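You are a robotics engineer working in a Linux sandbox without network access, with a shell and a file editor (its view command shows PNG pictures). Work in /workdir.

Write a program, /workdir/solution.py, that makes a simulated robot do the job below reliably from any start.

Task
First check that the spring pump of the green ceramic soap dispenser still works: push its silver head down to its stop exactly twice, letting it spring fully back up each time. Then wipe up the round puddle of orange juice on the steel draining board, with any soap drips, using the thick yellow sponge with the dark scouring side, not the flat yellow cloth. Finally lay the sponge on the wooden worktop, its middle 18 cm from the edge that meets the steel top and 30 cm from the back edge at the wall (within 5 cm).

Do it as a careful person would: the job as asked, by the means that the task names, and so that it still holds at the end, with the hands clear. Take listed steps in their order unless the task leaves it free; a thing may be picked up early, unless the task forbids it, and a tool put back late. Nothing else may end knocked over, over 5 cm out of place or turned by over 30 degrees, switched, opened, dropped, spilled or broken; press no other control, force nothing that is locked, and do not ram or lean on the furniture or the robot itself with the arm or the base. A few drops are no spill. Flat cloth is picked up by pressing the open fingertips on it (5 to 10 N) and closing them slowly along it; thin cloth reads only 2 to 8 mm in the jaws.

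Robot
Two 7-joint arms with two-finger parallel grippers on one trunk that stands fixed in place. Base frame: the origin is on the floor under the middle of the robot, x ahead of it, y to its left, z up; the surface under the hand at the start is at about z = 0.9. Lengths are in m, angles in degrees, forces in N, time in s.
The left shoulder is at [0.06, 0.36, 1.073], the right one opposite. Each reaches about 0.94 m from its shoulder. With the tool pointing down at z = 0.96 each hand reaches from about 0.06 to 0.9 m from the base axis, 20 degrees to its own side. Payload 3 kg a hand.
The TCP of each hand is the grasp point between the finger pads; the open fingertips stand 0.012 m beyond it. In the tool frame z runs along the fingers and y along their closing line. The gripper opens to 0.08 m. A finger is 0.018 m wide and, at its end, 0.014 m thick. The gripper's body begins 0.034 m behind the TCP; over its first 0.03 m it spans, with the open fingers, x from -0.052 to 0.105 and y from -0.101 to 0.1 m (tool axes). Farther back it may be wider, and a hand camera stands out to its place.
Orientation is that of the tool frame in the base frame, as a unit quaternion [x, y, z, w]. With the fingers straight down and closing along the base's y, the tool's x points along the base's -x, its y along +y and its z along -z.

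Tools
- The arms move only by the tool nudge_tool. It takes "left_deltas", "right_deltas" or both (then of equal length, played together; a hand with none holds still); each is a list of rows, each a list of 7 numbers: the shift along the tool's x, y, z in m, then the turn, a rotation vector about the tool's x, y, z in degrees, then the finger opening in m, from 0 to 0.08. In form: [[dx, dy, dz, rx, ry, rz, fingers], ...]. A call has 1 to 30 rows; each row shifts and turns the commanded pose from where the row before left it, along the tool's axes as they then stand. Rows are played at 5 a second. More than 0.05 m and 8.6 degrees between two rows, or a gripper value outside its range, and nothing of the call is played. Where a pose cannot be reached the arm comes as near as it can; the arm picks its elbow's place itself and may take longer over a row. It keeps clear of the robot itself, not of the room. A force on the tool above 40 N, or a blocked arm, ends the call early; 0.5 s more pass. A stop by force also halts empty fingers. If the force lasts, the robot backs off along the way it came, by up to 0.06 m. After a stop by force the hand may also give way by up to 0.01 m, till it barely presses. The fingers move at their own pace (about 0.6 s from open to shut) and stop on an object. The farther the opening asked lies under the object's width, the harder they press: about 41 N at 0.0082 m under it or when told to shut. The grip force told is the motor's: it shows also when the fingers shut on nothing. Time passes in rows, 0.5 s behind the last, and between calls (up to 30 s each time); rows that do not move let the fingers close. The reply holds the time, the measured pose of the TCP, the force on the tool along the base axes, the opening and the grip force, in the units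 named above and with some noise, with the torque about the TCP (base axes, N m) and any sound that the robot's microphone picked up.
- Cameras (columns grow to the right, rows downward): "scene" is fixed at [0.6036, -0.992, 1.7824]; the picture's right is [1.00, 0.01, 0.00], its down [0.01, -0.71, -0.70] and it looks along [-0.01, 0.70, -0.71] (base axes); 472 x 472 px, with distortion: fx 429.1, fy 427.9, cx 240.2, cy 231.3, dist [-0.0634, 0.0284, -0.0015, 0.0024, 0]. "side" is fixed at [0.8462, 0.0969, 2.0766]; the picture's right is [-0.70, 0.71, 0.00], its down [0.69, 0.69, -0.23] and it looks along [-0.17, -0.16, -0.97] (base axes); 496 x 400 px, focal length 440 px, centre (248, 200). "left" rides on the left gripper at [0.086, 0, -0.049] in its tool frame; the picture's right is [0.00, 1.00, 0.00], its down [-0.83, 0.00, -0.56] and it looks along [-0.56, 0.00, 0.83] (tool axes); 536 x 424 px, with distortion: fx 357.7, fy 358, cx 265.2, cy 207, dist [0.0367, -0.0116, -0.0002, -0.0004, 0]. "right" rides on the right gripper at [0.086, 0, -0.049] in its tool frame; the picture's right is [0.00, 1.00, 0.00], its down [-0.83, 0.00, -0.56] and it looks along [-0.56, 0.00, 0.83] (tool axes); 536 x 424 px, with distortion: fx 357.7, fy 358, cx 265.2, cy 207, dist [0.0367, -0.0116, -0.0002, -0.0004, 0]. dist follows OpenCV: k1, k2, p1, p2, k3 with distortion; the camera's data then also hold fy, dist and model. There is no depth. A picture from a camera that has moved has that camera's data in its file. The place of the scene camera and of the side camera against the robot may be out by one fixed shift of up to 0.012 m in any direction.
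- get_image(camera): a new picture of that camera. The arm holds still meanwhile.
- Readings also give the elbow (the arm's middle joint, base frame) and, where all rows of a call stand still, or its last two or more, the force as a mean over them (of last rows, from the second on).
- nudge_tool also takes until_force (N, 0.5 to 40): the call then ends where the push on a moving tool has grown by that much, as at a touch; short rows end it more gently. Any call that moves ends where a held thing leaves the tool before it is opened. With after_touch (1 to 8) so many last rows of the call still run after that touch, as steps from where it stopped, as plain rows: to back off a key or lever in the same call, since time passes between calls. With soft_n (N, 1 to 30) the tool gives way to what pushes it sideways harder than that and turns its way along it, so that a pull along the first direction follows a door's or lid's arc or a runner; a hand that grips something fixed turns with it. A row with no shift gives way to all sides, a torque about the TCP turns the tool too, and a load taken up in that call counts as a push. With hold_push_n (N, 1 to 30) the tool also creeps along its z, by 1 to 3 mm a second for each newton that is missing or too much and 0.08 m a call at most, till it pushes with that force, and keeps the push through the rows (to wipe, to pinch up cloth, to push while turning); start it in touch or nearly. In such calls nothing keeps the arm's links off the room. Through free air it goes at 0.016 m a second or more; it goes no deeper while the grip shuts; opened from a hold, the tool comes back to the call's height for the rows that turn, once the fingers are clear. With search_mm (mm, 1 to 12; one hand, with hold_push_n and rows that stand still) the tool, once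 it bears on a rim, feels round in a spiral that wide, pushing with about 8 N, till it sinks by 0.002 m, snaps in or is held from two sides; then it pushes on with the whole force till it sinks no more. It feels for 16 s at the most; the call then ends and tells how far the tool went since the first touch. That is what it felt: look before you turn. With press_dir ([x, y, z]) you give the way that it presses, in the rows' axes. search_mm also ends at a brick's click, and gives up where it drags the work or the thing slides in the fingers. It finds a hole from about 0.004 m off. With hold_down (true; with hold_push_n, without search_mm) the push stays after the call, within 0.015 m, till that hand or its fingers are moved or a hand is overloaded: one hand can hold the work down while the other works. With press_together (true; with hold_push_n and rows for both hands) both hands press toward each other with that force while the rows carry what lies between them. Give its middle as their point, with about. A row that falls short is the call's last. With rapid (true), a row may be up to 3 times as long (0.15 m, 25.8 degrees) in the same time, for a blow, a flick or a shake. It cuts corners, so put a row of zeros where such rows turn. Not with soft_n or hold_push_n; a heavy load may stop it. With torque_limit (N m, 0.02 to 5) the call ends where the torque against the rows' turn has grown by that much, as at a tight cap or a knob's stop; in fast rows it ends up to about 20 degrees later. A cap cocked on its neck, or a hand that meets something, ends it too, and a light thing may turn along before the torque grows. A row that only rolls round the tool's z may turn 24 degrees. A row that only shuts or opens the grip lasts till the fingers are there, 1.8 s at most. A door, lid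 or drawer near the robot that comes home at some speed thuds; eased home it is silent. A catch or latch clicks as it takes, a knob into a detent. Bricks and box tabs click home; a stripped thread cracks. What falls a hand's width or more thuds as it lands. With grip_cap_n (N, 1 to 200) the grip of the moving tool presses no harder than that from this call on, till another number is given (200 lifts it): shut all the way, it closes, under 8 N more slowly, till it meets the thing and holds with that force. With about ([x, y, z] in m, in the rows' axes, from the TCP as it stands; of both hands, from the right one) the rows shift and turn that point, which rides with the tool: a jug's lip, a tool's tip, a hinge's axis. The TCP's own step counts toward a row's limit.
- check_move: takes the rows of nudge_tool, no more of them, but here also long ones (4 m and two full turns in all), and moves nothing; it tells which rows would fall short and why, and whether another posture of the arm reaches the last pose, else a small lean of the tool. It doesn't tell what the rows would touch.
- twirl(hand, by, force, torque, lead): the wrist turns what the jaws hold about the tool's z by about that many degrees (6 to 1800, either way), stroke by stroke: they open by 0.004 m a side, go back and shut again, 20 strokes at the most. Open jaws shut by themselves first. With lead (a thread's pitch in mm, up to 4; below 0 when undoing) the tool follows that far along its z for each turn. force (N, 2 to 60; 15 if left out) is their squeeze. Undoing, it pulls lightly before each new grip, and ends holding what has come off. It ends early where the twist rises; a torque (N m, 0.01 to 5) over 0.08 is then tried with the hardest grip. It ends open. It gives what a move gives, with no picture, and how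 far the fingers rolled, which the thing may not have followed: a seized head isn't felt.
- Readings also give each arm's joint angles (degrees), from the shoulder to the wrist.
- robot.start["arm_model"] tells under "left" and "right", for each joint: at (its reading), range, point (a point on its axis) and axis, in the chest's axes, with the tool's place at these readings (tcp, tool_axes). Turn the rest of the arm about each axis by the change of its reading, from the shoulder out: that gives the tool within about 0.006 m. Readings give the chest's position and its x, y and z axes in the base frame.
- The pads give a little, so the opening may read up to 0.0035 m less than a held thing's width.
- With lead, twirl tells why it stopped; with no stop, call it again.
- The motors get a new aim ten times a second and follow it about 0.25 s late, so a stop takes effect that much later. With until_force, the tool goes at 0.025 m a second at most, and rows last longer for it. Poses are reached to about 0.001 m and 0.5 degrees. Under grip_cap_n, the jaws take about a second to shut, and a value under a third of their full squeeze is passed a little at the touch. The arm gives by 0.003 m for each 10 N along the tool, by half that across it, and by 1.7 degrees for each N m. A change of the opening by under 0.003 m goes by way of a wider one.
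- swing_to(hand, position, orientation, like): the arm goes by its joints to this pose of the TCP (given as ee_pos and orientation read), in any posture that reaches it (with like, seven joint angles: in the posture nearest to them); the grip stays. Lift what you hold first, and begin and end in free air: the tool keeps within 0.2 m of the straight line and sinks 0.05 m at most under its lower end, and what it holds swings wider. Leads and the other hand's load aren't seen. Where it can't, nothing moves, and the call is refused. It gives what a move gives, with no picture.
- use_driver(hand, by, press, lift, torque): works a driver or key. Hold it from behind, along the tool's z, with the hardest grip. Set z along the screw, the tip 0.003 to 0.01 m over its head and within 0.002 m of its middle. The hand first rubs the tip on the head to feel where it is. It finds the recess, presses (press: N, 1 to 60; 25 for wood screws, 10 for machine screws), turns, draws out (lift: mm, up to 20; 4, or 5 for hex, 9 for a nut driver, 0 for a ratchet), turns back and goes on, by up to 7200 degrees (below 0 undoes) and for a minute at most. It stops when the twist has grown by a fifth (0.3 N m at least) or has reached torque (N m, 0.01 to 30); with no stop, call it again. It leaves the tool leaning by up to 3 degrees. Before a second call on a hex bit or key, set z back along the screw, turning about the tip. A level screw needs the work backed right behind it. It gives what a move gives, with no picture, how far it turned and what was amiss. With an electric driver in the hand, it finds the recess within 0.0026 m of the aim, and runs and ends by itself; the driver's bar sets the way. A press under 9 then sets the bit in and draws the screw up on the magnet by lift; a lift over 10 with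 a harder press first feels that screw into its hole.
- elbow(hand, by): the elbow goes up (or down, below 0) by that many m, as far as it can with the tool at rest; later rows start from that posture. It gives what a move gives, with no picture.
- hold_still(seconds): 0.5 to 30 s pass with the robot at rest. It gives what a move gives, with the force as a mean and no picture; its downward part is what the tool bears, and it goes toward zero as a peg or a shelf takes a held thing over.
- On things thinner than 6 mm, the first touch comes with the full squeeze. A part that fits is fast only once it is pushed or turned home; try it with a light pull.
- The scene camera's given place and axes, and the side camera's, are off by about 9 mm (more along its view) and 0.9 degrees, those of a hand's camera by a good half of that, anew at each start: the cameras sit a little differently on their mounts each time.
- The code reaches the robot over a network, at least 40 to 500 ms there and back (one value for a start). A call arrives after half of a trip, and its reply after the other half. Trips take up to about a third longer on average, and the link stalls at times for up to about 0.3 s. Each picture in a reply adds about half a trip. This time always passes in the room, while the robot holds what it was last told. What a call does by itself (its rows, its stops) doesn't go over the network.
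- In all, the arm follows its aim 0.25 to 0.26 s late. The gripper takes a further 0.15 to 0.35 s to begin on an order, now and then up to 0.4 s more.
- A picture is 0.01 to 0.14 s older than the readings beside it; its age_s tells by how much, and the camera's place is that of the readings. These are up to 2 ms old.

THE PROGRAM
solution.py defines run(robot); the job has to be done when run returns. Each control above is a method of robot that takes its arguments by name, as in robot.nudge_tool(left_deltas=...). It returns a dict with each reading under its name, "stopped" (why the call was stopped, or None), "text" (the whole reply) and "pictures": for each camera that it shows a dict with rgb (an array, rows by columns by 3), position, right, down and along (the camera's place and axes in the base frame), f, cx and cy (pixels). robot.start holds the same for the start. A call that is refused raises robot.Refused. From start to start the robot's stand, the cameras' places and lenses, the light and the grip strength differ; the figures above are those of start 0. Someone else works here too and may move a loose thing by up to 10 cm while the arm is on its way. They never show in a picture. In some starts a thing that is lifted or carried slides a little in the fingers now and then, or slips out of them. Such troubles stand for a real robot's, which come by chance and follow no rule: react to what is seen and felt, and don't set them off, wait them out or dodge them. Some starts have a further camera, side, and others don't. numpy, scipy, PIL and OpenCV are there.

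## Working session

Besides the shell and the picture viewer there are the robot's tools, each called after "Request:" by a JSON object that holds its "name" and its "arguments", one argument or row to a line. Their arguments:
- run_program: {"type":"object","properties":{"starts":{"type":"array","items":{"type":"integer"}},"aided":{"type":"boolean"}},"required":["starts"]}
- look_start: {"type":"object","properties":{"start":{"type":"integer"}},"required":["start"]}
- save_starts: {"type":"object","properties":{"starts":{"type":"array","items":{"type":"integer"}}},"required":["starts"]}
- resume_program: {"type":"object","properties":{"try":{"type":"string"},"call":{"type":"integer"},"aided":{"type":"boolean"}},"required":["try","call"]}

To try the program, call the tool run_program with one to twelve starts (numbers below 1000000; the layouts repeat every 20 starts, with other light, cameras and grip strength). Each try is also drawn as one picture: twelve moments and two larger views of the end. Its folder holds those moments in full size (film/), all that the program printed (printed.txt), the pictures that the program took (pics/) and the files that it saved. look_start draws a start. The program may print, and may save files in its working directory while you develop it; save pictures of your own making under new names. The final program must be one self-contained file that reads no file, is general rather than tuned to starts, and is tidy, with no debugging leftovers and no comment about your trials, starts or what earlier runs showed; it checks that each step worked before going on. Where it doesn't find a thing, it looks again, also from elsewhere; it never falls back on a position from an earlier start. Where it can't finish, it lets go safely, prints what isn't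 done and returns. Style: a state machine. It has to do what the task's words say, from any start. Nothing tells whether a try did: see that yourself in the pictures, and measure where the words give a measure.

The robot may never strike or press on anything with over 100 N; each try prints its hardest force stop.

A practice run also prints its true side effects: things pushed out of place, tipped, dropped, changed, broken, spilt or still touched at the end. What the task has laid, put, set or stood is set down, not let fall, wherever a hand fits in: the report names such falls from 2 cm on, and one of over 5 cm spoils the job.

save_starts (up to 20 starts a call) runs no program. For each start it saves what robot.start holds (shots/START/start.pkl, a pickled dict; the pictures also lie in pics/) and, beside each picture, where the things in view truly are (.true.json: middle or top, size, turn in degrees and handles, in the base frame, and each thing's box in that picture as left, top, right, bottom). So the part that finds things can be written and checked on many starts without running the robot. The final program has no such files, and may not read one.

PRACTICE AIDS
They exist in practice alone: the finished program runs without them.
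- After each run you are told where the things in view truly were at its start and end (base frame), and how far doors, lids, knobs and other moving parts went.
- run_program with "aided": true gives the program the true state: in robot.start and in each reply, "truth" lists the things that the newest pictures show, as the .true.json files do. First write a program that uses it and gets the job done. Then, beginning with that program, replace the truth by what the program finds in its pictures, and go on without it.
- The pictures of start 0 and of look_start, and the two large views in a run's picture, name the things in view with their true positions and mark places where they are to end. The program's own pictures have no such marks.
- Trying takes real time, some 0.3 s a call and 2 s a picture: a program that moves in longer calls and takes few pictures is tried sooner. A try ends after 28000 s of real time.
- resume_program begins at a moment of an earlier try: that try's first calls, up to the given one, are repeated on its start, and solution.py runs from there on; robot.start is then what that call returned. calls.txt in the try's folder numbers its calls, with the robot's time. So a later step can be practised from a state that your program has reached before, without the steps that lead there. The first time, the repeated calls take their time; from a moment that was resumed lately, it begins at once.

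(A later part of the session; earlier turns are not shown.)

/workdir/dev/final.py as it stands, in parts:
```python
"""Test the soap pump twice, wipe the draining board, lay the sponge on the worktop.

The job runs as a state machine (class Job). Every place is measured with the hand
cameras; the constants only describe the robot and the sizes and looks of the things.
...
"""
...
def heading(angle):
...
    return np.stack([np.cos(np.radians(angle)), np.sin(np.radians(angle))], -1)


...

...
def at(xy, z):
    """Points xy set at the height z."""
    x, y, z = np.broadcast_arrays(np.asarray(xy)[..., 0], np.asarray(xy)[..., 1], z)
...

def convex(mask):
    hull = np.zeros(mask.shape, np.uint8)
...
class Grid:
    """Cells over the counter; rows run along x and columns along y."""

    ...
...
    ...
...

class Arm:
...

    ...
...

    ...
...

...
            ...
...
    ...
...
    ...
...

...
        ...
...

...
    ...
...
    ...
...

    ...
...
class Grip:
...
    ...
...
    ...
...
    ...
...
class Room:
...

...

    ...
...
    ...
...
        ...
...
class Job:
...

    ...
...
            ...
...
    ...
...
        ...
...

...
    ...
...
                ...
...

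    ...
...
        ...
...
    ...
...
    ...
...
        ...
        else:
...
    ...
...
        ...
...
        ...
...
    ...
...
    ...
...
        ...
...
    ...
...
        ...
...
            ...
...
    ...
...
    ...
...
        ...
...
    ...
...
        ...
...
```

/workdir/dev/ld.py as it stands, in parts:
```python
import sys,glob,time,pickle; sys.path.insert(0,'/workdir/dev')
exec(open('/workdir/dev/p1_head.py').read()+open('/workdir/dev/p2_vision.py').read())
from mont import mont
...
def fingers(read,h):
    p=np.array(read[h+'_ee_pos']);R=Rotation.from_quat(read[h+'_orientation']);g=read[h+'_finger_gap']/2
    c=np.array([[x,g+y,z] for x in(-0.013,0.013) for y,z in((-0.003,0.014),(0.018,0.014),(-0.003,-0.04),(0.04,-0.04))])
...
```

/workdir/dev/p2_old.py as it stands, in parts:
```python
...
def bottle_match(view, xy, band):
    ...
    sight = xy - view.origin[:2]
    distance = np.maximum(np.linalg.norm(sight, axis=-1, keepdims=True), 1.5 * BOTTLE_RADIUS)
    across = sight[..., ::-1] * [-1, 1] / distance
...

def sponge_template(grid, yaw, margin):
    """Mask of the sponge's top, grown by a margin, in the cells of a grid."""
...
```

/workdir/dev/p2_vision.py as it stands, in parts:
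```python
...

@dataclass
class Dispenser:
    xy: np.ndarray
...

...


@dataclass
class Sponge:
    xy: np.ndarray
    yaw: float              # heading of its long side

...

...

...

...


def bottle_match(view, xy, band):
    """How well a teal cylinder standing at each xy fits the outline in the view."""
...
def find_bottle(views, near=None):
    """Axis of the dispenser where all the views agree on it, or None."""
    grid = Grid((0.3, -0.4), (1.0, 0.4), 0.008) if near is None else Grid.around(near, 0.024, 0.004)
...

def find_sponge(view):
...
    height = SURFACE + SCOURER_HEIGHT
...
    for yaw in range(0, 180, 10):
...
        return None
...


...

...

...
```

View /workdir/view/m.png

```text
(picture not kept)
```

```bash
cd /workdir; grep '^dn' runs/004_start0/printed.txt | cut -c1-110 | head -9; cp dev/p2_vision.py dev/p2_old.py
cat > dev/p1_head.py <<'E'
"""Test the soap pump twice, wipe the draining board, lay the sponge on the worktop.

The job runs as a state machine (class Job). Every place is measured with the hand
cameras; the constants only describe the robot and the sizes and looks of the things.
Lengths are in metres, angles in degrees, forces in newtons.
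"""
from collections import Counter
from dataclasses import dataclass
from enum import Enum, auto
from itertools import product

import cv2
import numpy as np
from numpy.linalg import norm
from scipy import ndimage, sparse, stats
from scipy.sparse.csgraph import dijkstra
from scipy.spatial import ConvexHull
from scipy.spatial.transform import Rotation

# The task
STROKES = 2
FROM_SEAM, FROM_WALL = 0.18, 0.30

# The things; heights count from SURFACE
SURFACE = 0.9
SPONGE_LENGTH, SPONGE_WIDTH, SPONGE_HEIGHT = 0.088, 0.065, 0.044
SCOURER_HEIGHT = 0.041
BOTTLE_RADIUS, BOTTLE_HEIGHT = 0.036, 0.13
HEAD_HEIGHT, HEAD_RADIUS = 0.162, 0.013
SPOUT_HEIGHT, SPOUT_LENGTH, SPOUT_RADIUS = 0.153, 0.076, 0.004
DRIP_RADIUS = 0.032

# The robot
OPEN = 0.08
FINGERTIP_REACH = 0.012
SHOULDER = np.array([0.06, 0.36])
WRIST_BACK, WRIST_REACH = 0.21, 0.76
HAND_SECTION = np.array([(-0.052, 0.101), (0.052, 0.101), (0.105, 0.045),
                         (0.105, -0.045), (0.052, -0.101), (-0.052, -0.101)])
HAND_BACK = 0.034
DOWN = Rotation.from_quat([0, 1, 0, 0])
UP = np.array([0.0, 0.0, 1.0])

# The way of working; LOOKOUTS and PARK are the left hand's and are mirrored for the right
LOOKOUTS = ((0.36, 0.18, 1.33), (0.47, 0.20, 1.36), (0.28, 0.26, 1.40))
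PARK = (0.32, 0.46, 1.35)
ABOVE_ALL = SURFACE + HEAD_HEIGHT + 0.053
CARRY_LIFT = 0.018
SQUEEZE = 0.026
HOLD_FORCE, TOUCH_FORCE, WIPE_FORCE, STOP_FORCE = 4.0, 2.5, 5.0, 16.0
MAX_VISITS = 12


# ---------------------------------------------------------------- geometry

def heading(angle):
    """Level unit vector(s) at an angle."""
    return np.stack([np.cos(np.radians(angle)), np.sin(np.radians(angle))], -1)


def bearing(vector):
    return np.degrees(np.arctan2(vector[..., 1], vector[..., 0]))


def wrap(angle, period=360.0):
    return (angle + period / 2) % period - period / 2


def level_axes(yaw):
    """Rows: the level unit vectors ahead and to the left at this yaw."""
    return heading(np.array([yaw, yaw + 90]))


def turn(yaw):
    return Rotation.from_rotvec(np.radians(yaw) * UP)


def lean(direction, angle):
    """Rotation that tips an upright thing toward a level direction."""
    return Rotation.from_rotvec(np.radians(angle) * np.cross(UP, at(direction, 0)))


def at(xy, z):
    """Points xy set at the height z."""
    x, y, z = np.broadcast_arrays(np.asarray(xy)[..., 0], np.asarray(xy)[..., 1], z)
    return np.stack([x, y, z], -1).astype(float)


def disc(radius):
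    return cv2.getStructuringElement(cv2.MORPH_ELLIPSE, (2 * radius + 1, 2 * radius + 1))


def opened(mask, radius):
    return cv2.morphologyEx(mask.astype(np.uint8), cv2.MORPH_OPEN, disc(radius)) > 0


def closed(mask, radius):
    return cv2.morphologyEx(mask.astype(np.uint8), cv2.MORPH_CLOSE, disc(radius)) > 0


def largest(mask):
    labels, count = ndimage.label(mask)
    return labels == 1 + np.argmax(np.bincount(labels.ravel())[1:]) if count else mask


def convex(mask):
    hull = np.zeros(mask.shape, np.uint8)
    cv2.fillConvexPoly(hull, cv2.convexHull(cv2.findNonZero(mask.astype(np.uint8))), 1)
    return hull > 0


class Grid:
    """Cells over the counter; rows run along x and columns along y."""

    def __init__(self, low, high, step):
        self.low, self.step = np.asarray(low, float), step
        axes = [np.arange(a, b + step / 2, step) for a, b in zip(low, high)]
        self.xy = np.stack(np.meshgrid(*axes, indexing="ij"), -1)

    @classmethod
    def around(cls, centre, reach, step):
        return cls(np.asarray(centre) - reach, np.asarray(centre) + reach, step)

    def best(self, score):
        return self.xy[np.unravel_index(np.argmax(score), score.shape)]

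    def cells(self, xy):
        index = np.rint((np.asarray(xy) - self.low) / self.step).astype(int)
        index = np.clip(index, 0, np.array(self.xy.shape[:2]) - 1)
        return index[..., 0], index[..., 1]

    def spanned_by(self, xy):
        """Mask of the convex area between some points."""
        mask = np.zeros(self.xy.shape[:2], bool)
        mask[self.cells(xy)] = True
        return convex(mask)

    def distance_to(self, mask):
        return ndimage.distance_transform_edt(~mask) * self.step if mask.any() else np.ones(mask.shape)

    def values(self, field, xy):
        """Bilinear values of a field at points shaped (..., n, 2)."""
        index = ((xy - self.low) / self.step).astype(np.float32).reshape(-1, xy.shape[-2], 2)
        return cv2.remap(field.astype(np.float32), index[..., 1], index[..., 0], cv2.INTER_LINEAR,
                         borderMode=cv2.BORDER_REPLICATE).reshape(xy.shape[:-1])


COUNTER = Grid((0.2, -0.7), (1.1, 0.5), 0.004)
SEARCH = Grid((0.2, -0.7), (1.1, 0.5), 0.007)
PLACES = Grid((0.26, -0.6), (0.98, 0.36), 0.016)
YAWS = np.arange(-165, 166, 15)

E
python3 - <<'E'
s=open('/workdir/dev/p2_old.py').read()
def cut(s,a,b,new=''):
    i=s.index(a); j=s.index(b,i) if b else len(s); return s[:i]+new+s[j:]
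s=s.replace('np.linalg.norm','norm')
s=cut(s,'@dataclass\nclass Dispenser','def bottle_match','''@dataclass
class Dispenser:
    xy: np.ndarray
    spout: float            # heading of the spout

    def drips(self):
        """Cells of COUNTER under the mouth of the spout."""
        return norm(COUNTER.xy - self.xy - SPOUT_LENGTH * heading(self.spout), axis=-1) < DRIP_RADIUS


@dataclass
class Sponge:
    xy: np.ndarray
    yaw: float              # heading of its long side

    def corners(self, margin=0.0):
        half = np.array([SPONGE_LENGTH, SPONGE_WIDTH]) / 2 + margin
        return self.xy + np.array(list(product((-1, 1), repeat=2))) * half @ level_axes(self.yaw)

    def covers(self, xy, margin):
        half = np.array([SPONGE_LENGTH, SPONGE_WIDTH]) / 2 + margin
        return np.all(np.abs((xy - self.xy) @ level_axes(self.yaw).T) < half, -1)

    def hides(self, view):
        """Cells of COUNTER that it hides in a view."""
        foot, eye = self.corners(0.012), view.origin
        stretch = (eye[2] - SURFACE) / (eye[2] - SURFACE - SPONGE_HEIGHT)
        return COUNTER.spanned_by(np.vstack([foot, eye[:2] + (foot - eye[:2]) * stretch]))

    def lies_like(self, other, tolerance):
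        return norm(self.xy - other.xy) < tolerance and abs(wrap(self.yaw - other.yaw, 180)) < 12


''')
s=cut(s,'def sponge_template','def edge_line','''def find_sponge(view):
    """The sponge's scouring side: a dark rectangle of its size beside strong yellow, or None."""
    height = SURFACE + SCOURER_HEIGHT
    dark, light, yellow = (view.sample(mask, at(SEARCH.xy, height))
                           for mask in (view.dark, view.seen & ~view.dark, view.yellow))
    beside_yellow = cv2.blur(yellow, (19, 19)) > 0.008
    window = Grid.around((0, 0), 11 * SEARCH.step, SEARCH.step).xy
    best, rough = 0.65, None
    for yaw in range(0, 180, 10):
        inside, edge, outside = (Sponge(np.zeros(2), yaw).covers(window, m) for m in (-0.004, 0.005, 0.015))
        ring = outside & ~edge
        score = (cv2.filter2D(dark, -1, inside / inside.sum())
                 * cv2.filter2D(light, -1, ring / ring.sum()) * beside_yellow)
        if score.max() > best:
            best, rough = score.max(), Sponge(SEARCH.best(score), yaw)
    if rough is None:
        return None
    grid = Grid.around(rough.xy, 0.07, 0.001)
    top = largest(opened((view.sample(view.dark, at(grid.xy, height)) > 0.5) & rough.covers(grid.xy, 0.012), 3))
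    centre, sides, angle = cv2.minAreaRect((grid.xy[top] * 1000).astype(np.float32))
    if np.abs(np.sort(sides) / 1000 - (SPONGE_WIDTH, SPONGE_LENGTH)).max() > 0.017:
        return rough
    return Sponge(np.array(centre) / 1000, angle + (90 if sides[1] > sides[0] else 0))


''')
s=cut(s,'def convex','def juice_cells')
s=s.replace('''    wood: np.ndarray        # cells of COUNTER: the top, and what stands on it
    clutter: np.ndarray
''','''    wood: np.ndarray        # cells of COUNTER: the top, and what stands on it
    clutter: np.ndarray
''')
open('/workdir/dev/p2_vision.py','w').write(s)
E
cat > dev/p3_move.py <<'E'


# ---------------------------------------------------------------- moving

class Trouble(Exception):
    """A step did not work; the job lets go, looks round and tries again."""


class Arm:
    """One arm with its gripper and hand camera. A pose is a TCP position and a rotation."""

    def __init__(self, robot, name, readings):
        self.robot, self.name, self.readings = robot, name, readings
        self.side = 1 if name == "left" else -1
        self.shoulder = SHOULDER * (1, self.side)
        self.opening = OPEN
        self.holding = False
        self.calibration = None

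    def read(self, what):
        return np.array(self.readings[f"{self.name}_{what}"])

    @property
    def position(self):
        return self.read("ee_pos")

    @property
    def rotation(self):
        return Rotation.from_quat(self.read("orientation"))

    def twist(self, xy, yaw):
        """How far the last joint stands from the middle of its range."""
        return np.abs(self.side * (bearing(xy - self.shoulder) - yaw) - 45)

    def look(self):
        picture = self.robot.get_image(camera=self.name)["pictures"][self.name]
        if self.calibration is None:
            shift, match = mounting_error(picture)
            self.calibration = (shift if match > 0.5 else np.zeros(3)), neutral_colour(picture)
        inner = self.read("finger_gap") / 2
        finger = np.array([(x, inner + y, z) for x in (-0.013, 0.013)
                           for y, z in ((-0.003, 0.014), (0.018, 0.014), (-0.003, -0.04), (0.04, -0.04))])
        fingers = [self.position + self.rotation.apply(finger * (1, side, 1)) for side in (-1, 1)]
        return View(picture, *self.calibration, fingers)

    def rows(self, way, step):
        position, rotation, rows = self.position, self.rotation, []
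        for target, aim in way:
            twist = (rotation.inv() * aim).as_rotvec()
            count = int(max(norm(target - position) / step, np.degrees(norm(twist)) / 8)) + 1
            for i in range(count):
                axes = rotation * Rotation.from_rotvec(twist * i / count)
                shift = axes.inv().apply(target - position) / count
                rows.append([*shift.tolist(), *np.degrees(twist / count).tolist(), self.opening])
            position, rotation = target, aim
        return rows

    def still(self, count):
        return [[0.0] * 6 + [self.opening]] * count

    def play(self, rows, **options):
        """Play rows; False if they were stopped."""
        for first in range(0, len(rows), 30):
            reply = self.robot.nudge_tool(**{f"{self.name}_deltas": rows[first:first + 30]}, **options)
            self.readings.update(reply)
            if self.holding and self.read("gripper_force") < HOLD_FORCE:
                self.holding = False
                raise Trouble("the sponge is not in the fingers")
            if reply["stopped"]:
                return False
        return True

    def move(self, way, step=0.045, **options):
        if not self.play(self.rows(way, step), **options):
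            raise Trouble(f"the {self.name} hand was stopped: {self.readings['stopped']}")

    def go(self, *way, step=0.045, tolerance=0.002, **options):
        """Move through some poses and make sure of the last."""
        self.move(way, step, **options)
        if tolerance < norm(way[-1][0] - self.position) < 0.02:
            self.move(way[-1:], step, **options)
        if norm(way[-1][0] - self.position) > 0.012:
            raise Trouble(f"the {self.name} hand fell short")

    def travel(self, pose, tolerance=0.012):
        """Back out along the fingers to above all things, then go straight to a pose up there."""
        way = [pose]
        if self.position[2] < ABOVE_ALL - 0.005:
            way.insert(0, backed_off((self.position, self.rotation)))
        if len(way) > 1 or norm(pose[0] - self.position) > tolerance or (pose[1].inv() * self.rotation).magnitude() > 0.03:
            self.go(*way, tolerance=tolerance)

    def stand_at(self, place):
        self.travel((np.multiply(place, (1, self.side, 1)), DOWN))

    def set_fingers(self, opening):
        self.opening = opening
        self.play(self.still(5))

    def touch_down(self, lowest, step):
        """Sink till the hand feels something; False if there is nothing down to that height."""
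        rows = self.rows([(at(self.position, lowest), self.rotation)], step)
        return not self.play(rows, until_force=TOUCH_FORCE)

    def push(self, depth):
        """Aim a little lower and tell the force that the hand then bears."""
        if not self.play(self.rows([(self.position - depth * UP, self.rotation)], 0.01) + self.still(3)):
            raise Trouble(f"the {self.name} hand pressed too hard")
        return self.read("mean force")[2]

    def take(self):
        self.set_fingers(SQUEEZE)
        self.holding = True
        self.go((self.position + CARRY_LIFT * UP, self.rotation), step=0.006, tolerance=0.012)

    def put_down(self):
        """Lower the sponge till it bears on the counter, let it go and draw the fingers off it."""
        self.touch_down(SURFACE + 1.5 * FINGERTIP_REACH, 0.002)
        self.holding = False
        self.set_fingers(OPEN)
        self.withdraw()

    def withdraw(self):
        if self.position[2] < SURFACE + 2 * SPONGE_HEIGHT:
            self.move([backed_off((self.position, self.rotation), SURFACE + 2 * SPONGE_HEIGHT)], 0.012)


def backed_off(pose, height=ABOVE_ALL):
    """A pose drawn back along its fingers up to a height."""
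    position, rotation = pose
    fingers = rotation.apply(UP)
    return position + fingers * (height - position[2]) / fingers[2], rotation


# ---------------------------------------------------------------- planning

@dataclass(eq=False)
class Grip:
    """The hand's pose against a sponge whose long side has the heading 0."""
    offset: np.ndarray      # from the middle of the sponge's underside
    rotation: Rotation

    @classmethod
    def leaning(cls, direction, angle, height, depth):
        """Fingers that lean toward a direction and point at the sponge's middle, a depth beyond the TCP."""
        rotation = lean(direction, angle) * DOWN
        return cls(at(-depth * rotation.apply(UP)[:2], height), rotation)

    def pose(self, xy, yaw, lift=0.0):
        return at(xy, SURFACE + lift) + turn(yaw).apply(self.offset), turn(yaw) * self.rotation

    def sponge(self, arm):
        """Where the sponge is while the arm holds it in this grip."""
        yaw = bearing((arm.rotation * self.rotation.inv()).apply([1, 0, 0]))
        return Sponge((arm.position - turn(yaw).apply(self.offset))[:2], yaw)

    def footprints(self, lift):
        """Level points that outline hand and sponge beside the bottle, and at the height of the spout."""
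        edges = at(HAND_SECTION[:, None], -np.arange(HAND_BACK, 0.35, 0.002)).reshape(-1, 3)
        points = self.offset + self.rotation.apply(edges) + lift * UP
        low = points[points[:, 2] < BOTTLE_HEIGHT, :2]
        high = points[np.abs(points[:, 2] - SPOUT_HEIGHT) < 0.012, :2]
        return outline(np.vstack([low, Sponge(np.zeros(2), 0).corners()])), outline(high)


# Leaning away from the sponge's front end lets that end pass under the spout.
WIPING_GRIP = Grip.leaning((-1, 0), 23, 0.030, 0.02)


def outline(points):
    """Points on and inside the convex hull of some level points."""
    hull = points[ConvexHull(points).vertices]
    hull = np.vstack([hull, hull[0]])
    length = np.append(0, np.cumsum(norm(np.diff(hull, axis=0), axis=1)))
    rim = np.column_stack([np.interp(np.linspace(0, length[-1], 60), length, hull[:, i]) for i in (0, 1)])
    return np.vstack([rim, (rim[::4] + rim.mean(0)) / 2, rim.mean(0)])


class Room:
    """Distances from the cells of COUNTER to all that a hand must keep clear of."""

    def __init__(self, top, dispenser):
        things = np.minimum(COUNTER.distance_to(top.clutter) - 0.005, top.from_wall(COUNTER.xy) + 0.012)
        relative, spout = COUNTER.xy - dispenser.xy, heading(dispenser.spout)
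        to_axis = norm(relative, axis=-1)
        to_spout = norm(relative - np.clip(relative @ spout, 0, SPOUT_LENGTH)[..., None] * spout, axis=-1)
        self.layers = (np.minimum(things, to_axis - BOTTLE_RADIUS),
                       np.min([things, to_axis - HEAD_RADIUS, to_spout - SPOUT_RADIUS], 0))


class Space:
    """The room as it is for one arm that holds the sponge in one grip at one height."""

    def __init__(self, room, arm, grip, lift=0.0):
        self.arm, self.layers = arm, list(zip(room.layers, grip.footprints(lift)))
        self.wrist = (grip.offset - WRIST_BACK * grip.rotation.apply(UP))[:2]

    def clearance(self, xy, yaw):
        """Room to spare with the sponge at each xy; the ends of the arm's range count as walls."""
        axes = level_axes(yaw)
        gaps = [COUNTER.values(field, xy[..., None, :] + points @ axes).min(-1) for field, points in self.layers]
        reach = WRIST_REACH - norm(xy + self.wrist @ axes - self.arm.shoulder, axis=-1)
        return np.min([*gaps, reach, (152 - self.arm.twist(xy, yaw)) * 0.004], 0)

    def route(self, start, end, supported):
        """Places and yaws from one sponge pose to another, with room to spare and over the counter."""
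        clearance = np.stack([self.clearance(PLACES.xy, yaw) for yaw in YAWS], -1)
        cost = 1 + (np.maximum(0.045 - clearance, 0) / 0.01) ** 3 + 10 * ~supported[COUNTER.cells(PLACES.xy)][..., None]
        ends = [(*PLACES.cells(pose.xy), np.argmin(np.abs(YAWS - pose.yaw))) for pose in (start, end)]
        rows, columns, turns = cheapest_path(cost, *ends)
        way = np.column_stack([PLACES.xy[rows, columns], YAWS[turns]])
        first, last = np.append(start.xy, start.yaw), np.append(end.xy, end.yaw)
        way = ndimage.gaussian_filter1d(np.vstack([first, way[1:-1], last]), 1.0, axis=0, mode="nearest")
        way[0], way[-1] = first, last
        gaps = [self.clearance(point[:2], point[2]) for point in way]
        if min(gaps) < min(gaps[0], gaps[-1], 0.008) - 0.005:
            raise Trouble("there is no free way for the sponge")
        return [Sponge(point[:2], point[2]) for point in way[1:]]

    def lanes(self, patch, yaw):
        """Strokes across a wet patch at one yaw, and how far the sponge's front end gets beyond the patch."""
        axes = level_axes(yaw)
        local = COUNTER.xy[patch] @ axes.T
        (rear, right), (front, left) = local.min(0), local.max(0)
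        across = np.linspace(right - SPONGE_WIDTH / 2 - 0.008, left + 0.015, 16)
        first = min(rear - 0.018 + SPONGE_LENGTH / 2, front - 0.025 - SPONGE_LENGTH / 2)
        ahead = np.arange(first, front + 0.018 - SPONGE_LENGTH / 2, 0.001)
        places = np.stack(np.meshgrid(ahead, across, indexing="ij"), -1) @ axes
        free = int(np.cumprod(self.clearance(places, yaw).min(1) > 0.006).sum())
        if free == 0:
            return [], -np.inf
        lanes = np.linspace(0, free - 1, 2 + free // 60).astype(int)
        way = [places[lane, end] for lane in lanes for end in (0, -1, 0)] + [places[0, 0]]
        return way, ahead[free - 1] + SPONGE_LENGTH / 2 - front


def cheapest_path(cost, start, end):
    """Indices of the cheapest chain of neighbouring cells through an array of costs."""
    index = np.arange(cost.size).reshape(cost.shape)
    tails, heads, weights = [], [], []
    for move in product((-1, 0, 1), repeat=cost.ndim):
        if move > (0,) * cost.ndim:
            tail = tuple(slice(max(-m, 0), n - max(m, 0)) for m, n in zip(move, cost.shape))
            head = tuple(slice(max(m, 0), n - max(-m, 0)) for m, n in zip(move, cost.shape))
            tails.append(index[tail].ravel())
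            heads.append(index[head].ravel())
            weights.append(norm(move) * (cost[tail] + cost[head]).ravel())
    graph = sparse.csr_matrix((np.concatenate(weights), (np.concatenate(tails), np.concatenate(heads))),
                              (cost.size, cost.size))
    _, toward_end = dijkstra(graph, directed=False, indices=index[end], return_predecessors=True)
    chain = [index[start]]
    while chain[-1] != index[end]:
        chain.append(toward_end[chain[-1]])
    return np.unravel_index(chain, cost.shape)
E
cat > dev/p4_job.py <<'E'


# ---------------------------------------------------------------- the job

class State(Enum):
    SURVEY = auto()
    AIM = auto()
    FEEL = auto()
    PUSH = auto()
    APPROACH = auto()
    GRASP = auto()
    HAND_OVER = auto()
    WIPE = auto()
    INSPECT = auto()
    LAY = auto()
    VERIFY = auto()
    RECOVER = auto()
    DONE = auto()


class Job:
    """Each state is the method of its name, which checks its own work and names the next state."""

    def __init__(self, robot):
        self.robot = robot
        readings = dict(robot.start)
        self.arms = self.left, self.right = Arm(robot, "left", readings), Arm(robot, "right", readings)
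        self.arm = self.grip = self.yaw = None      # the arm at work and its hold on the sponge
        self.top = self.dispenser = self.sponge = self.puddle = self.room = self.supported = None
        self.views, self.wet = [], []
        self.head, self.strokes = None, 0
        self.pumped = self.wiped = self.laid = False

    def run(self):
        state, visits, trouble = State.SURVEY, Counter(), None
        while state is not State.DONE and visits[state] < MAX_VISITS:
            visits[state] += 1
            try:
                state = getattr(self, state.name.lower())()
            except (Trouble, self.robot.Refused) as error:
                print(f"{state.name}: {error}")
                state = State.RECOVER
        self.finish()

    def finish(self):
        try:
            self.recover()
            for arm in self.arms:
                arm.stand_at(PARK)
        except (Trouble, self.robot.Refused) as error:
            print(f"The hands could not be parked: {error}")
        steps = {f"testing the pump ({self.strokes} of {STROKES} strokes made)": self.pumped,
                 "wiping the draining board": self.wiped, "laying the sponge on the worktop": self.laid}
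        undone = [step for step, done in steps.items() if not done]
        print("Not done: " + "; ".join(undone) if undone else "Done.")

    def recover(self):
        """Set down whatever is held and get the hands up and open."""
        for arm in self.arms:
            if arm.holding:
                arm.put_down()
            if arm.opening != OPEN:
                if arm.opening == 0:
                    arm.travel(backed_off((arm.position, arm.rotation), max(arm.position[2], ABOVE_ALL)))
                arm.set_fingers(OPEN)
            arm.withdraw()
        return State.SURVEY

    def use(self, arm):
        self.arm = arm
        (self.right if arm is self.left else self.left).stand_at(PARK)

    # Finding things

    def survey(self):
        """Look with both hands, from further places if need be, till all that is needed next is found."""
        for lookout in LOOKOUTS:
            for arm in sorted(self.arms, key=lambda arm: arm.position[2]):
                arm.stand_at(lookout)
            self.views = [arm.look() for arm in self.arms]
            missing = self.read_views()
            if not missing:
                return State.APPROACH if self.pumped else State.AIM
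        raise Trouble("cannot see the " + " or the ".join(missing))

    def read_views(self):
        top, bottle = find_worktop(self.views[1]), find_bottle(self.views)
        self.sponge = find_sponge(self.views[0]) or find_sponge(self.views[1])
        if top and self.puddle is None:
            self.puddle = find_puddle(self.views, top)
            if self.puddle is not None:
                self.wet.insert(0, self.puddle)
        needed = {"worktop": top, "dispenser": bottle}
        if self.pumped:
            needed.update(sponge=self.sponge, puddle=self.puddle)
        missing = [name for name, thing in needed.items() if thing is None]
        if not missing:
            self.top = top
            if self.sponge:
                top.clutter &= ~self.sponge.hides(self.views[1])
            if self.dispenser is None or norm(bottle - self.dispenser.xy) > 0.012:
                self.dispenser = Dispenser(bottle, find_spout(self.views, bottle))
        return missing

    # The pump

    def head_pose(self, above):
        return at(self.dispenser.xy, SURFACE + HEAD_HEIGHT + FINGERTIP_REACH + above), DOWN

    def aim(self):
        """Hold the shut fingers over the head and measure the dispenser from there."""
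        self.use(min(self.arms, key=lambda arm: norm(self.dispenser.xy - arm.shoulder)))
        self.arm.opening = 0.0
        self.arm.travel(backed_off(self.head_pose(0)))
        view = self.arm.look()
        bottle = find_bottle([view], self.dispenser.xy)
        if bottle is None or norm(bottle - self.dispenser.xy) > 0.015:
            raise Trouble("the dispenser is not where it was seen")
        self.dispenser = Dispenser(bottle, find_spout(self.views + [view], bottle))
        return State.FEEL

    def feel(self):
        """Touch the head too lightly to move it: it has to be there, and fully up after a stroke."""
        self.arm.go(self.head_pose(0.008), step=0.01)
        if not self.arm.touch_down(self.head_pose(-0.008)[0][2], 0.0008):
            raise Trouble("the pump head is not under the fingers")
        if self.head is None:
            self.head = self.arm.position[2]
        if self.arm.position[2] < self.head - 0.003:
            return State.FEEL
        if self.strokes < STROKES:
            return State.PUSH
        self.pumped = True
        self.arm.travel(backed_off(self.head_pose(0)))
        self.arm.set_fingers(OPEN)
        return State.SURVEY if self.sponge is None or self.puddle is None else State.APPROACH

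    def push(self):
        """One stroke: down in small steps till the head gives no more, then up and off it."""
        bottle = find_bottle([self.arm.look()], self.dispenser.xy)
        if bottle is None or norm(bottle - self.arm.position[:2]) > 0.008:
            raise Trouble("the dispenser is not where it was seen")
        for _ in range(10):
            before = self.arm.position[2]
            if self.arm.push(0.004) > STOP_FORCE and before - self.arm.position[2] < 0.002:
                break
        else:
            raise Trouble("the pump's stop was not felt")
        if self.head - self.arm.position[2] < 0.006:
            raise Trouble("the pump head does not give")
        self.strokes += 1
        if not any((patch & self.dispenser.drips()).sum() > 0.8 * patch.sum() for patch in self.wet):
            self.wet.append(self.dispenser.drips())
        self.arm.go(self.head_pose(0.016), step=0.005, tolerance=0.012)
        return State.FEEL

    # Taking the sponge

    def choose_grip(self):
        """The right hand's wiping grip if there is room for it, else any grip that fetches the sponge."""
        options = []
        for arm, yaw in product(self.arms, (wrap(self.sponge.yaw), wrap(self.sponge.yaw + 180))):
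            off_wall = level_axes(yaw) @ -self.top.to_wall
            upright, leaning = Grip.leaning(off_wall, 0, 0.031, 0), Grip.leaning(off_wall, 20, 0.035, 0.007)
            grips = [(upright, upright, 0.002), (leaning, leaning, 0.0)]
            if arm is self.right:
                grips.append((WIPING_GRIP, upright, 0.02))
            for grip, spying, bonus in grips:
                clearance = Space(self.room, arm, grip).clearance(self.sponge.xy, yaw)
                if clearance > 0:
                    score = min(clearance, 0.025) + bonus - 2e-5 * arm.twist(self.sponge.xy, yaw)
                    options.append((score, arm, yaw, grip, spying))
        if not options:
            raise Trouble("there is no room to grip the sponge")
        return max(options, key=lambda option: option[0])[1:]

    def approach(self):
        """Choose hand and grip, and measure the sponge from above."""
        self.room = Room(self.top, self.dispenser)
        arm, self.yaw, self.grip, spying = self.choose_grip()
        self.use(arm)
        arm.travel(backed_off(spying.pose(self.sponge.xy, self.yaw)))
        expected, self.sponge = self.sponge, find_sponge(arm.look())
        if self.sponge is None:
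            raise Trouble("the sponge is not where it was seen")
        if not self.sponge.lies_like(expected, 0.025):
            return State.APPROACH
        self.yaw += wrap(self.sponge.yaw - self.yaw, 180)
        return State.GRASP

    def grasp(self):
        """Look once more from close by, feel the way in, squeeze and lift a little."""
        arm, pose = self.arm, self.grip.pose(self.sponge.xy, self.yaw)
        arm.go(backed_off(pose), backed_off(pose, pose[0][2] + 0.055), step=0.025)
        seen = find_sponge(arm.look())
        if seen is None or not seen.lies_like(self.sponge, 0.015):
            raise Trouble("the sponge is not where it was seen")
        arm.go(pose, step=0.005, until_force=6)
        arm.take()
        known = self.top.wood | self.puddle | COUNTER.spanned_by(self.sponge.corners())
        self.supported = convex(known if self.supported is None else known | self.supported)
        if self.wiped:
            return State.LAY if arm is self.right else State.HAND_OVER
        return State.WIPE if self.grip is WIPING_GRIP else State.HAND_OVER

    def space(self, lift=0.0):
        return Space(self.room, self.arm, self.grip, lift)

    def route(self, end):
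        return self.space(CARRY_LIFT).route(self.grip.sponge(self.arm), end, self.supported)

    def carry(self, route):
        """Carry the sponge just over the counter, so that it cannot fall far."""
        self.arm.go(*(self.grip.pose(place.xy, place.yaw, CARRY_LIFT) for place in route), step=0.025)

    def hand_over(self):
        """Set the sponge on a dry, free spot where the right hand can take it for wiping."""
        yaw, cells = bearing(self.top.to_wall), COUNTER.cells(PLACES.xy)
        wet = np.any([self.puddle, *self.wet], 0)
        spare = np.min([self.space().clearance(PLACES.xy, yaw),
                        Space(self.room, self.right, WIPING_GRIP).clearance(PLACES.xy, yaw),
                        COUNTER.distance_to(wet)[cells] - SPONGE_LENGTH / 2,
                        COUNTER.distance_to(~self.supported)[cells] - SPONGE_WIDTH / 2], 0)
        spare[self.top.from_wall(PLACES.xy) < FROM_WALL] = 0
        if spare.max() < 0.01:
            raise Trouble("there is no free spot for the sponge")
        detour = norm(PLACES.xy - COUNTER.xy[self.puddle].mean(0), axis=-1)
        self.carry(self.route(Sponge(PLACES.best(np.minimum(spare, 0.04) - 0.1 * detour), yaw)))
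        self.arm.put_down()
        return State.SURVEY

    # Wiping

    def wipe(self):
        """Wipe the next wet patch to and fro under a steady, light push."""
        if not self.wet:
            return State.INSPECT
        arm, space = self.arm, self.space(-0.005)
        now = self.grip.sponge(arm).yaw
        plans = {yaw: space.lanes(self.wet[0], yaw) for yaw in range(-165, 166, 5)}
        yaw = max(plans, key=lambda yaw: plans[yaw][1] - 1e-4 * abs(yaw - now))
        way, beyond = plans[yaw]
        if beyond < -0.012:
            raise Trouble("a wet patch is out of the sponge's reach")
        self.carry(self.route(Sponge(way[0], yaw)))
        if not arm.touch_down(SURFACE + 1.5 * FINGERTIP_REACH, 0.002):
            raise Trouble("the sponge does not reach the steel")
        for xy in way:
            position, rotation = self.grip.pose(xy, yaw)
            rows = arm.rows([(at(position, arm.position[2]), rotation)], 0.01) + arm.still(3)
            done = arm.play(rows, hold_push_n=WIPE_FORCE, press_dir=rotation.inv().apply(-UP).tolist())
            if not done or arm.read("mean force")[2] < WIPE_FORCE / 3:
                raise Trouble("the sponge did not stay on the steel")
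        self.wet.pop(0)
        arm.go(self.grip.pose(way[-1], yaw, CARRY_LIFT), step=0.008, tolerance=0.012)
        return State.WIPE

    def inspect(self):
        """Take the sponge aside and let the free hand look for juice that is left."""
        route, middle = self.route(self.resting_place()), COUNTER.xy[self.puddle].mean(0)
        near = [place for place in route if norm(place.xy - middle) < 0.27]
        self.carry(route[:len(near) + 1])
        juice = COUNTER.distance_to(self.puddle) < 0.04
        for lookout in LOOKOUTS[::2]:
            self.left.stand_at(lookout)
            juice = opened(juice & juice_cells(self.left.look(), self.top), 1)
            if not juice.any():
                break
        self.left.stand_at(PARK)
        if juice.any():
            self.wet.append(juice)
            return State.WIPE
        self.wiped = True
        return State.LAY

    # Laying the sponge down

    def resting_place(self):
        """The pose close to the goal that leaves the hand most room."""
        grid, space = Grid.around(self.top.goal, 0.024, 0.004), self.space()
        miss = norm(grid.xy - self.top.goal, axis=-1)
        clearance = {yaw: np.where(miss < 0.025, space.clearance(grid.xy, yaw), -1) for yaw in YAWS}
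        score = {yaw: np.minimum(clearance[yaw], 0.025) - 0.4 * miss - 1e-5 * abs(yaw) for yaw in YAWS}
        yaw = max(YAWS, key=lambda yaw: score[yaw].max())
        if clearance[yaw].max() < -0.005:
            raise Trouble("the sponge's place on the worktop is not free")
        return Sponge(grid.best(score[yaw]), yaw)

    def lay(self):
        self.sponge = self.resting_place()
        self.carry(self.route(self.sponge))
        self.arm.put_down()
        return State.VERIFY

    def verify(self):
        """Measure from above where the sponge lies."""
        self.arm.travel((at(self.sponge.xy, ABOVE_ALL + 0.03), turn(self.sponge.yaw) * DOWN))
        sponge = find_sponge(self.arm.look())
        if sponge is None or norm(sponge.xy - self.top.goal) > 0.034:
            raise Trouble("the sponge does not lie at its place")
        self.laid = True
        print(f"The sponge lies {self.top.from_seam(sponge.xy):.3f} m from the steel "
              f"and {self.top.from_wall(sponge.xy):.3f} m from the wall.")
        return State.DONE


def run(robot):
    Job(robot).run()
E
cat > dev/tail.py <<'E'


# ---- dev logging
import pickle as _pk, time as _tm
class _Log:
    def __init__(s, robot):
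        s._r = robot; s.start = robot.start; s.Refused = robot.Refused; s.f = open('log.txt', 'w'); s.n = 0; s.last = robot.start; s.T = {}
    def w(s, *a): print(*a, file=s.f, flush=True)
    def tr(s, r):
        t = r.get('truth') or []
        if isinstance(t, dict): t = t['things']
        for x in t:
            if x['name'] in ('scouring sponge', 'soap dispenser', 'soap pump', 'tumbler'):
                v = (x['centre'], x.get('now'), x.get('top_z'))
                if s.T.get(x['name']) != v: s.w('      truth', x['name'], v, x.get('corners', ''))
                s.T[x['name']] = v
    def nudge_tool(s, **k):
        r = s._r.nudge_tool(**k); s.last = r
        h = 'left' if 'left_deltas' in k else 'right'
        s.w('  t%.1f' % r['t'], h[0], len(k[h + '_deltas']), [q for q in k if 'deltas' not in q and q != 'press_dir'] or '', r[h + '_ee_pos'], 'F', r.get(h + '_mean force', r[h + '_force']), 'g', r[h + '_finger_gap'], r[h + '_gripper_force'], 'J', [round(j) for j in r[h + '_joint angles']], r['stopped'] or '')
        s.tr(r)
        return r
    def get_image(s, camera):
        r = s._r.get_image(camera=camera); s.n += 1
        _pk.dump({'pic': r['pictures'][camera], 'cam': camera, 'truth': r.get('truth'), 'read': {k: v for k, v in s.last.items() if k != 'pictures'}}, open('v%02d.pkl' % s.n, 'wb'))
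        cv2.imwrite('v%02d.png' % s.n, r['pictures'][camera]['rgb'][:, :, ::-1])
        s.w('  look', camera, s.n); s.tr(r)
        return r
    def __getattr__(s, n): return getattr(s._r, n)
def run(robot):
    np.set_printoptions(precision=4, suppress=True)
    L = _Log(robot); job = Job(L)
    def hook(name):
        f = getattr(job, name)
        def g():
            L.w(name.upper()); t = _tm.process_time()
            try: return f()
            except Exception as e: L.w('  !!', repr(e)); raise
            finally: L.w('  = cpu %.1f' % (_tm.process_time() - t), job.dispenser if name in ('survey', 'aim') else '', job.sponge if name in ('survey', 'approach', 'lay') else '', job.top.goal if name == 'survey' and job.top else '')
        setattr(job, name, g)
    for st in State:
        if st is not State.DONE: hook(st.name.lower())
    if '_experiment' in globals(): _experiment(job, L)
    job.run()
E
cat > dev/build.sh <<'E'
#!/bin/sh
cd /workdir/dev
cat p1_head.py p2_vision.py p3_move.py p4_job.py > final.py
if [ "$1" = final ]; then cp final.py ../solution.py; else cat final.py tail.py $2 > ../solution.py; fi
python3 -m pyflakes final.py 2>&1 | head; python3 -m py_compile ../solution.py; wc -l final.py
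E
chmod +x dev/build.sh; dev/build.sh dev
```

```text
dn t 7.7 left [0.5957, 0.0198, 1.0776] F [-0.2, -0.1, 0.1] T [0.01, 0.01, 0.01] gap 0.0001 19.9 J [15.9, 15.6,
dn t 9.1 left [0.5955, 0.0197, 1.0741] F [-0.1, -0.1, 2.3] T [0.01, 0.0, 0.03] gap 0.0001 19.4 J [15.9, 15.7, 
dn t 10.5 left [0.5962, 0.0194, 1.0722] F [-2.2, 0.0, 4.2] T [0.02, 0.03, 0.05] gap 0.0001 21.0 J [16.0, 15.9,
dn t 11.8 left [0.5956, 0.0201, 1.0689] F [-1.0, -0.9, 7.1] T [-0.01, 0.0, 0.03] gap 0.0001 19.9 J [15.9, 15.8
dn t 13.2 left [0.5961, 0.0195, 1.0655] F [-1.9, 0.8, 9.1] T [0.03, 0.06, 0.0] gap 0.0001 19.9 J [16.0, 16.1, 
dn t 14.6 left [0.5957, 0.0199, 1.0628] F [-1.4, -0.4, 9.5] T [-0.02, 0.04, 0.0] gap 0.0001 20.2 J [16.0, 16.1
dn t 16.0 left [0.5958, 0.0198, 1.06] F [-1.8, -0.1, 11.0] T [-0.04, 0.03, -0.02] gap 0.0001 19.9 J [16.0, 16.
dn t 17.4 left [0.5957, 0.0195, 1.0581] F [-1.7, 3.2, 13.8] T [0.07, 0.06, 0.0] gap 0.0001 19.8 J [16.0, 16.3,
dn t 18.8 left [0.5961, 0.0194, 1.058] F [-4.7, 1.4, 20.5] T [0.04, 0.13, -0.01] gap 0.0001 20.2 J [16.0, 16.3
python3.13: No module named pyflakes
960 final.py
```

```bash
cd /workdir; sed -i "s#^exec(open('/workdir/dev/p1_head.py').*#exec(open('/workdir/dev/final.py').read())#" dev/ld.py
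cat > dev/tp.py <<'E'
exec(open('/workdir/dev/ld.py').read())
np.set_printoptions(precision=3)
class Rb: start={}
ims=[]
def px(xy): return np.rint(((np.asarray(xy)-COUNTER.low)/COUNTER.step*2.5)[...,::-1]).astype(np.int32)
def draw(im,grip,s,lift,c):
    for k,f in enumerate(grip.footprints(lift)):
        cv2.polylines(im,[px(s.xy+f[:60]@level_axes(s.yaw))],True,c if k==0 else tuple(v//2 for v in c),1)
for i,(name,V,sp,o,ax) in enumerate(sets()):
    j=Job(Rb); j.views=[V['sl'],V['sr']]; j.pumped=True
    t=time.process_time(); m=j.read_views(); t1=time.process_time()
    S=[find_sponge(V[n]) for n in V]
    print(name,m,'sponge',*[(str(np.round((s.xy-sp)*1000))+'%.0f'%wrap(s.yaw-91,180)) if s else None for s in S])
    j.wet.append(j.dispenser.drips()); j.room=Room(j.top,j.dispenser)
    t2=time.process_time(); arm,yaw,grip,spy=j.choose_grip(); t3=time.process_time()
    j.arm,j.grip=arm,grip
    j.supported=convex(j.top.wood|j.puddle|COUNTER.spanned_by(j.sponge.corners()))
    im=np.zeros(j.puddle.shape+(3,),np.uint8); im[j.supported]=(50,50,50); im[j.top.wood]=(60,100,140); im[j.top.clutter]=(0,0,255); im[j.puddle]=(0,200,255); im[j.wet[1]]=(200,200,200); im[j.room.layers[0]<0]=(0,0,200); im[j.room.layers[1]<0]=(0,150,0)
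    im=cv2.resize(im,None,fx=2.5,fy=2.5,interpolation=cv2.INTER_NEAREST)
    routes=[]
    def setp(s,lift=0.018):
        p,R=j.grip.pose(s.xy,s.yaw,lift); j.arm.readings[j.arm.name+'_ee_pos']=p; j.arm.readings[j.arm.name+'_orientation']=R.as_quat()
    def carry(r):
        routes.append(r); setp(r[-1]); g=[j.space(0.018).clearance(s.xy,s.yaw) for s in r]
        print('    route',len(r),r[-1],'min gap %.3f end %.3f'%(min(g),g[-1]))
        cv2.polylines(im,[px([s.xy for s in r])],False,(255,255,0),1)
        for s in r[::-6]: draw(im,j.grip,s,0.018,(255,200,0) if j.arm.name=='left' else (255,0,255))
    j.carry=carry; setp(Sponge(j.sponge.xy,yaw)); j.arm.put_down=lambda:None
    print('   ',arm.name,yaw,grip.offset,'T %.1f %.1f'%(t1-t,t3-t2))
    t=time.process_time(); j.hand_over(); j.sponge=routes[-1][-1]
    arm,yaw,grip,spy=j.choose_grip(); print('   ',arm.name,yaw,grip is WIPING_GRIP,'T %.1f'%(time.process_time()-t)); j.arm,j.grip=arm,grip; setp(j.sponge)
    for patch in j.wet:
        t=time.process_time(); space=j.space(-0.005)
        plans={y:space.lanes(patch,y) for y in range(-165,166,5)}; y=max(plans,key=lambda y:plans[y][1]-1e-4*abs(y))
        way,b=plans[y]; print('    lanes',y,'%.4f'%b,np.array(way)[[0,1,3]].ravel()-np.tile(o,3),'T %.1f'%(time.process_time()-t))
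        carry(j.route(Sponge(way[0],y))); cv2.polylines(im,[px(way)],False,(0,255,0),1)
    t=time.process_time(); g=j.resting_place(); carry(j.route(g)); print('    goal err',g.xy-o-[0.65,-0.28],'T %.1f'%(time.process_time()-t))
    ims.append(im)
    if i==3: break
mont(ims,'/workdir/view/m.png',2,1)
E
python3 dev/tp.py
```

```text
t1 [] sponge [ 9. -1.]-1 None None [ 2. -2.]0 [ 1. -2.]-0 [ 1. -3.]0 None
    left -90.0 [-0.    -0.002  0.035] T 0.5 0.0
    route 37 Sponge(xy=array([ 0.388, -0.136]), yaw=np.float64(0.0)) min gap 0.031 end 0.040
    right 0.0 True T 1.6
    lanes 0 0.0180 [0.401 0.006 0.401 0.149 0.444 0.006] T 0.5
    route 6 Sponge(xy=array([ 0.351, -0.044]), yaw=np.float64(0.0)) min gap 0.087 end 0.108
    lanes 0 0.0020 [ 0.485 -0.054  0.485  0.061  0.512 -0.054] T 0.4
    route 5 Sponge(xy=array([ 0.435, -0.104]), yaw=np.float64(0.0)) min gap 0.025 end 0.025
    route 15 Sponge(xy=array([ 0.602, -0.314]), yaw=np.float64(-90.0)) min gap 0.025 end 0.025
    goal err [0.002 0.016] T 0.7
10 [] sponge [1. 1.]-1 None None [3. 1.]0 [-1.  0.]0 [ 1. -2.]1 None
    left -90.0 [-0.    -0.002  0.035] T 0.5 0.0
    route 36 Sponge(xy=array([ 0.388, -0.136]), yaw=np.float64(-0.561867321408549)) min gap 0.041 end 0.042
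    right -0.5618673214085561 True T 0.7
    lanes 0 0.0180 [0.401 0.006 0.401 0.149 0.444 0.006] T 0.4
    route 6 Sponge(xy=array([ 0.351, -0.044]), yaw=np.float64(0.0)) min gap 0.084 end 0.105
    lanes 0 0.0030 [ 0.481 -0.054  0.481  0.061  0.509 -0.054] T 0.4
    route 5 Sponge(xy=array([ 0.431, -0.104]), yaw=np.float64(0.0)) min gap 0.026 end 0.026
    route 15 Sponge(xy=array([ 0.601, -0.311]), yaw=np.float64(-90.0)) min gap 0.024 end 0.024
    goal err [0.001 0.019] T 0.7
t2 [] sponge [6. 2.]-1 None None [-1.  2.]0 [ 3. -3.]-1 [ 2. -4.]0 None
    left -90.0 [-0.    -0.002  0.035] T 0.5 0.0
    route 37 Sponge(xy=array([ 0.388, -0.088]), yaw=np.float64(0.0)) min gap 0.024 end 0.041
    right 0.0 True T 0.8
    lanes 0 0.0180 [0.401 0.008 0.401 0.155 0.444 0.008] T 0.4
    route 6 Sponge(xy=array([0.351, 0.008]), yaw=np.float64(0.0)) min gap 0.084 end 0.106
    lanes 0 0.0030 [ 0.481 -0.052  0.481  0.063  0.509 -0.052] T 0.4
    route 5 Sponge(xy=array([ 0.431, -0.052]), yaw=np.float64(0.0)) min gap 0.026 end 0.026
    route 16 Sponge(xy=array([ 0.598, -0.258]), yaw=np.float64(-90.0)) min gap 0.025 end 0.025
    goal err [-0.002  0.022] T 0.6
t3 [] sponge [7. 2.]2 None None [ 1. -3.]-2 [-0. -3.]1 [-0. -3.]1 None
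    left -87.3162248134613 [-0.    -0.002  0.035] T 0.5 0.0
    route 34 Sponge(xy=array([ 0.42, -0.04]), yaw=np.float64(-0.9238051329972947)) min gap 0.026 end 0.046
    right -0.9238051329973018 True T 0.8
    lanes 0 0.0180 [0.399 0.008 0.399 0.147 0.442 0.008] T 0.4
    route 3 Sponge(xy=array([0.399, 0.008]), yaw=np.float64(0.0)) min gap 0.100 end 0.109
    lanes 0 0.0030 [ 0.483 -0.052  0.483  0.063  0.511 -0.052] T 0.5
    route 5 Sponge(xy=array([ 0.483, -0.052]), yaw=np.float64(0.0)) min gap 0.026 end 0.026
    route 14 Sponge(xy=array([ 0.638, -0.261]), yaw=np.float64(-90.0)) min gap 0.026 end 0.026
    goal err [-0.012  0.019] T 0.6
```

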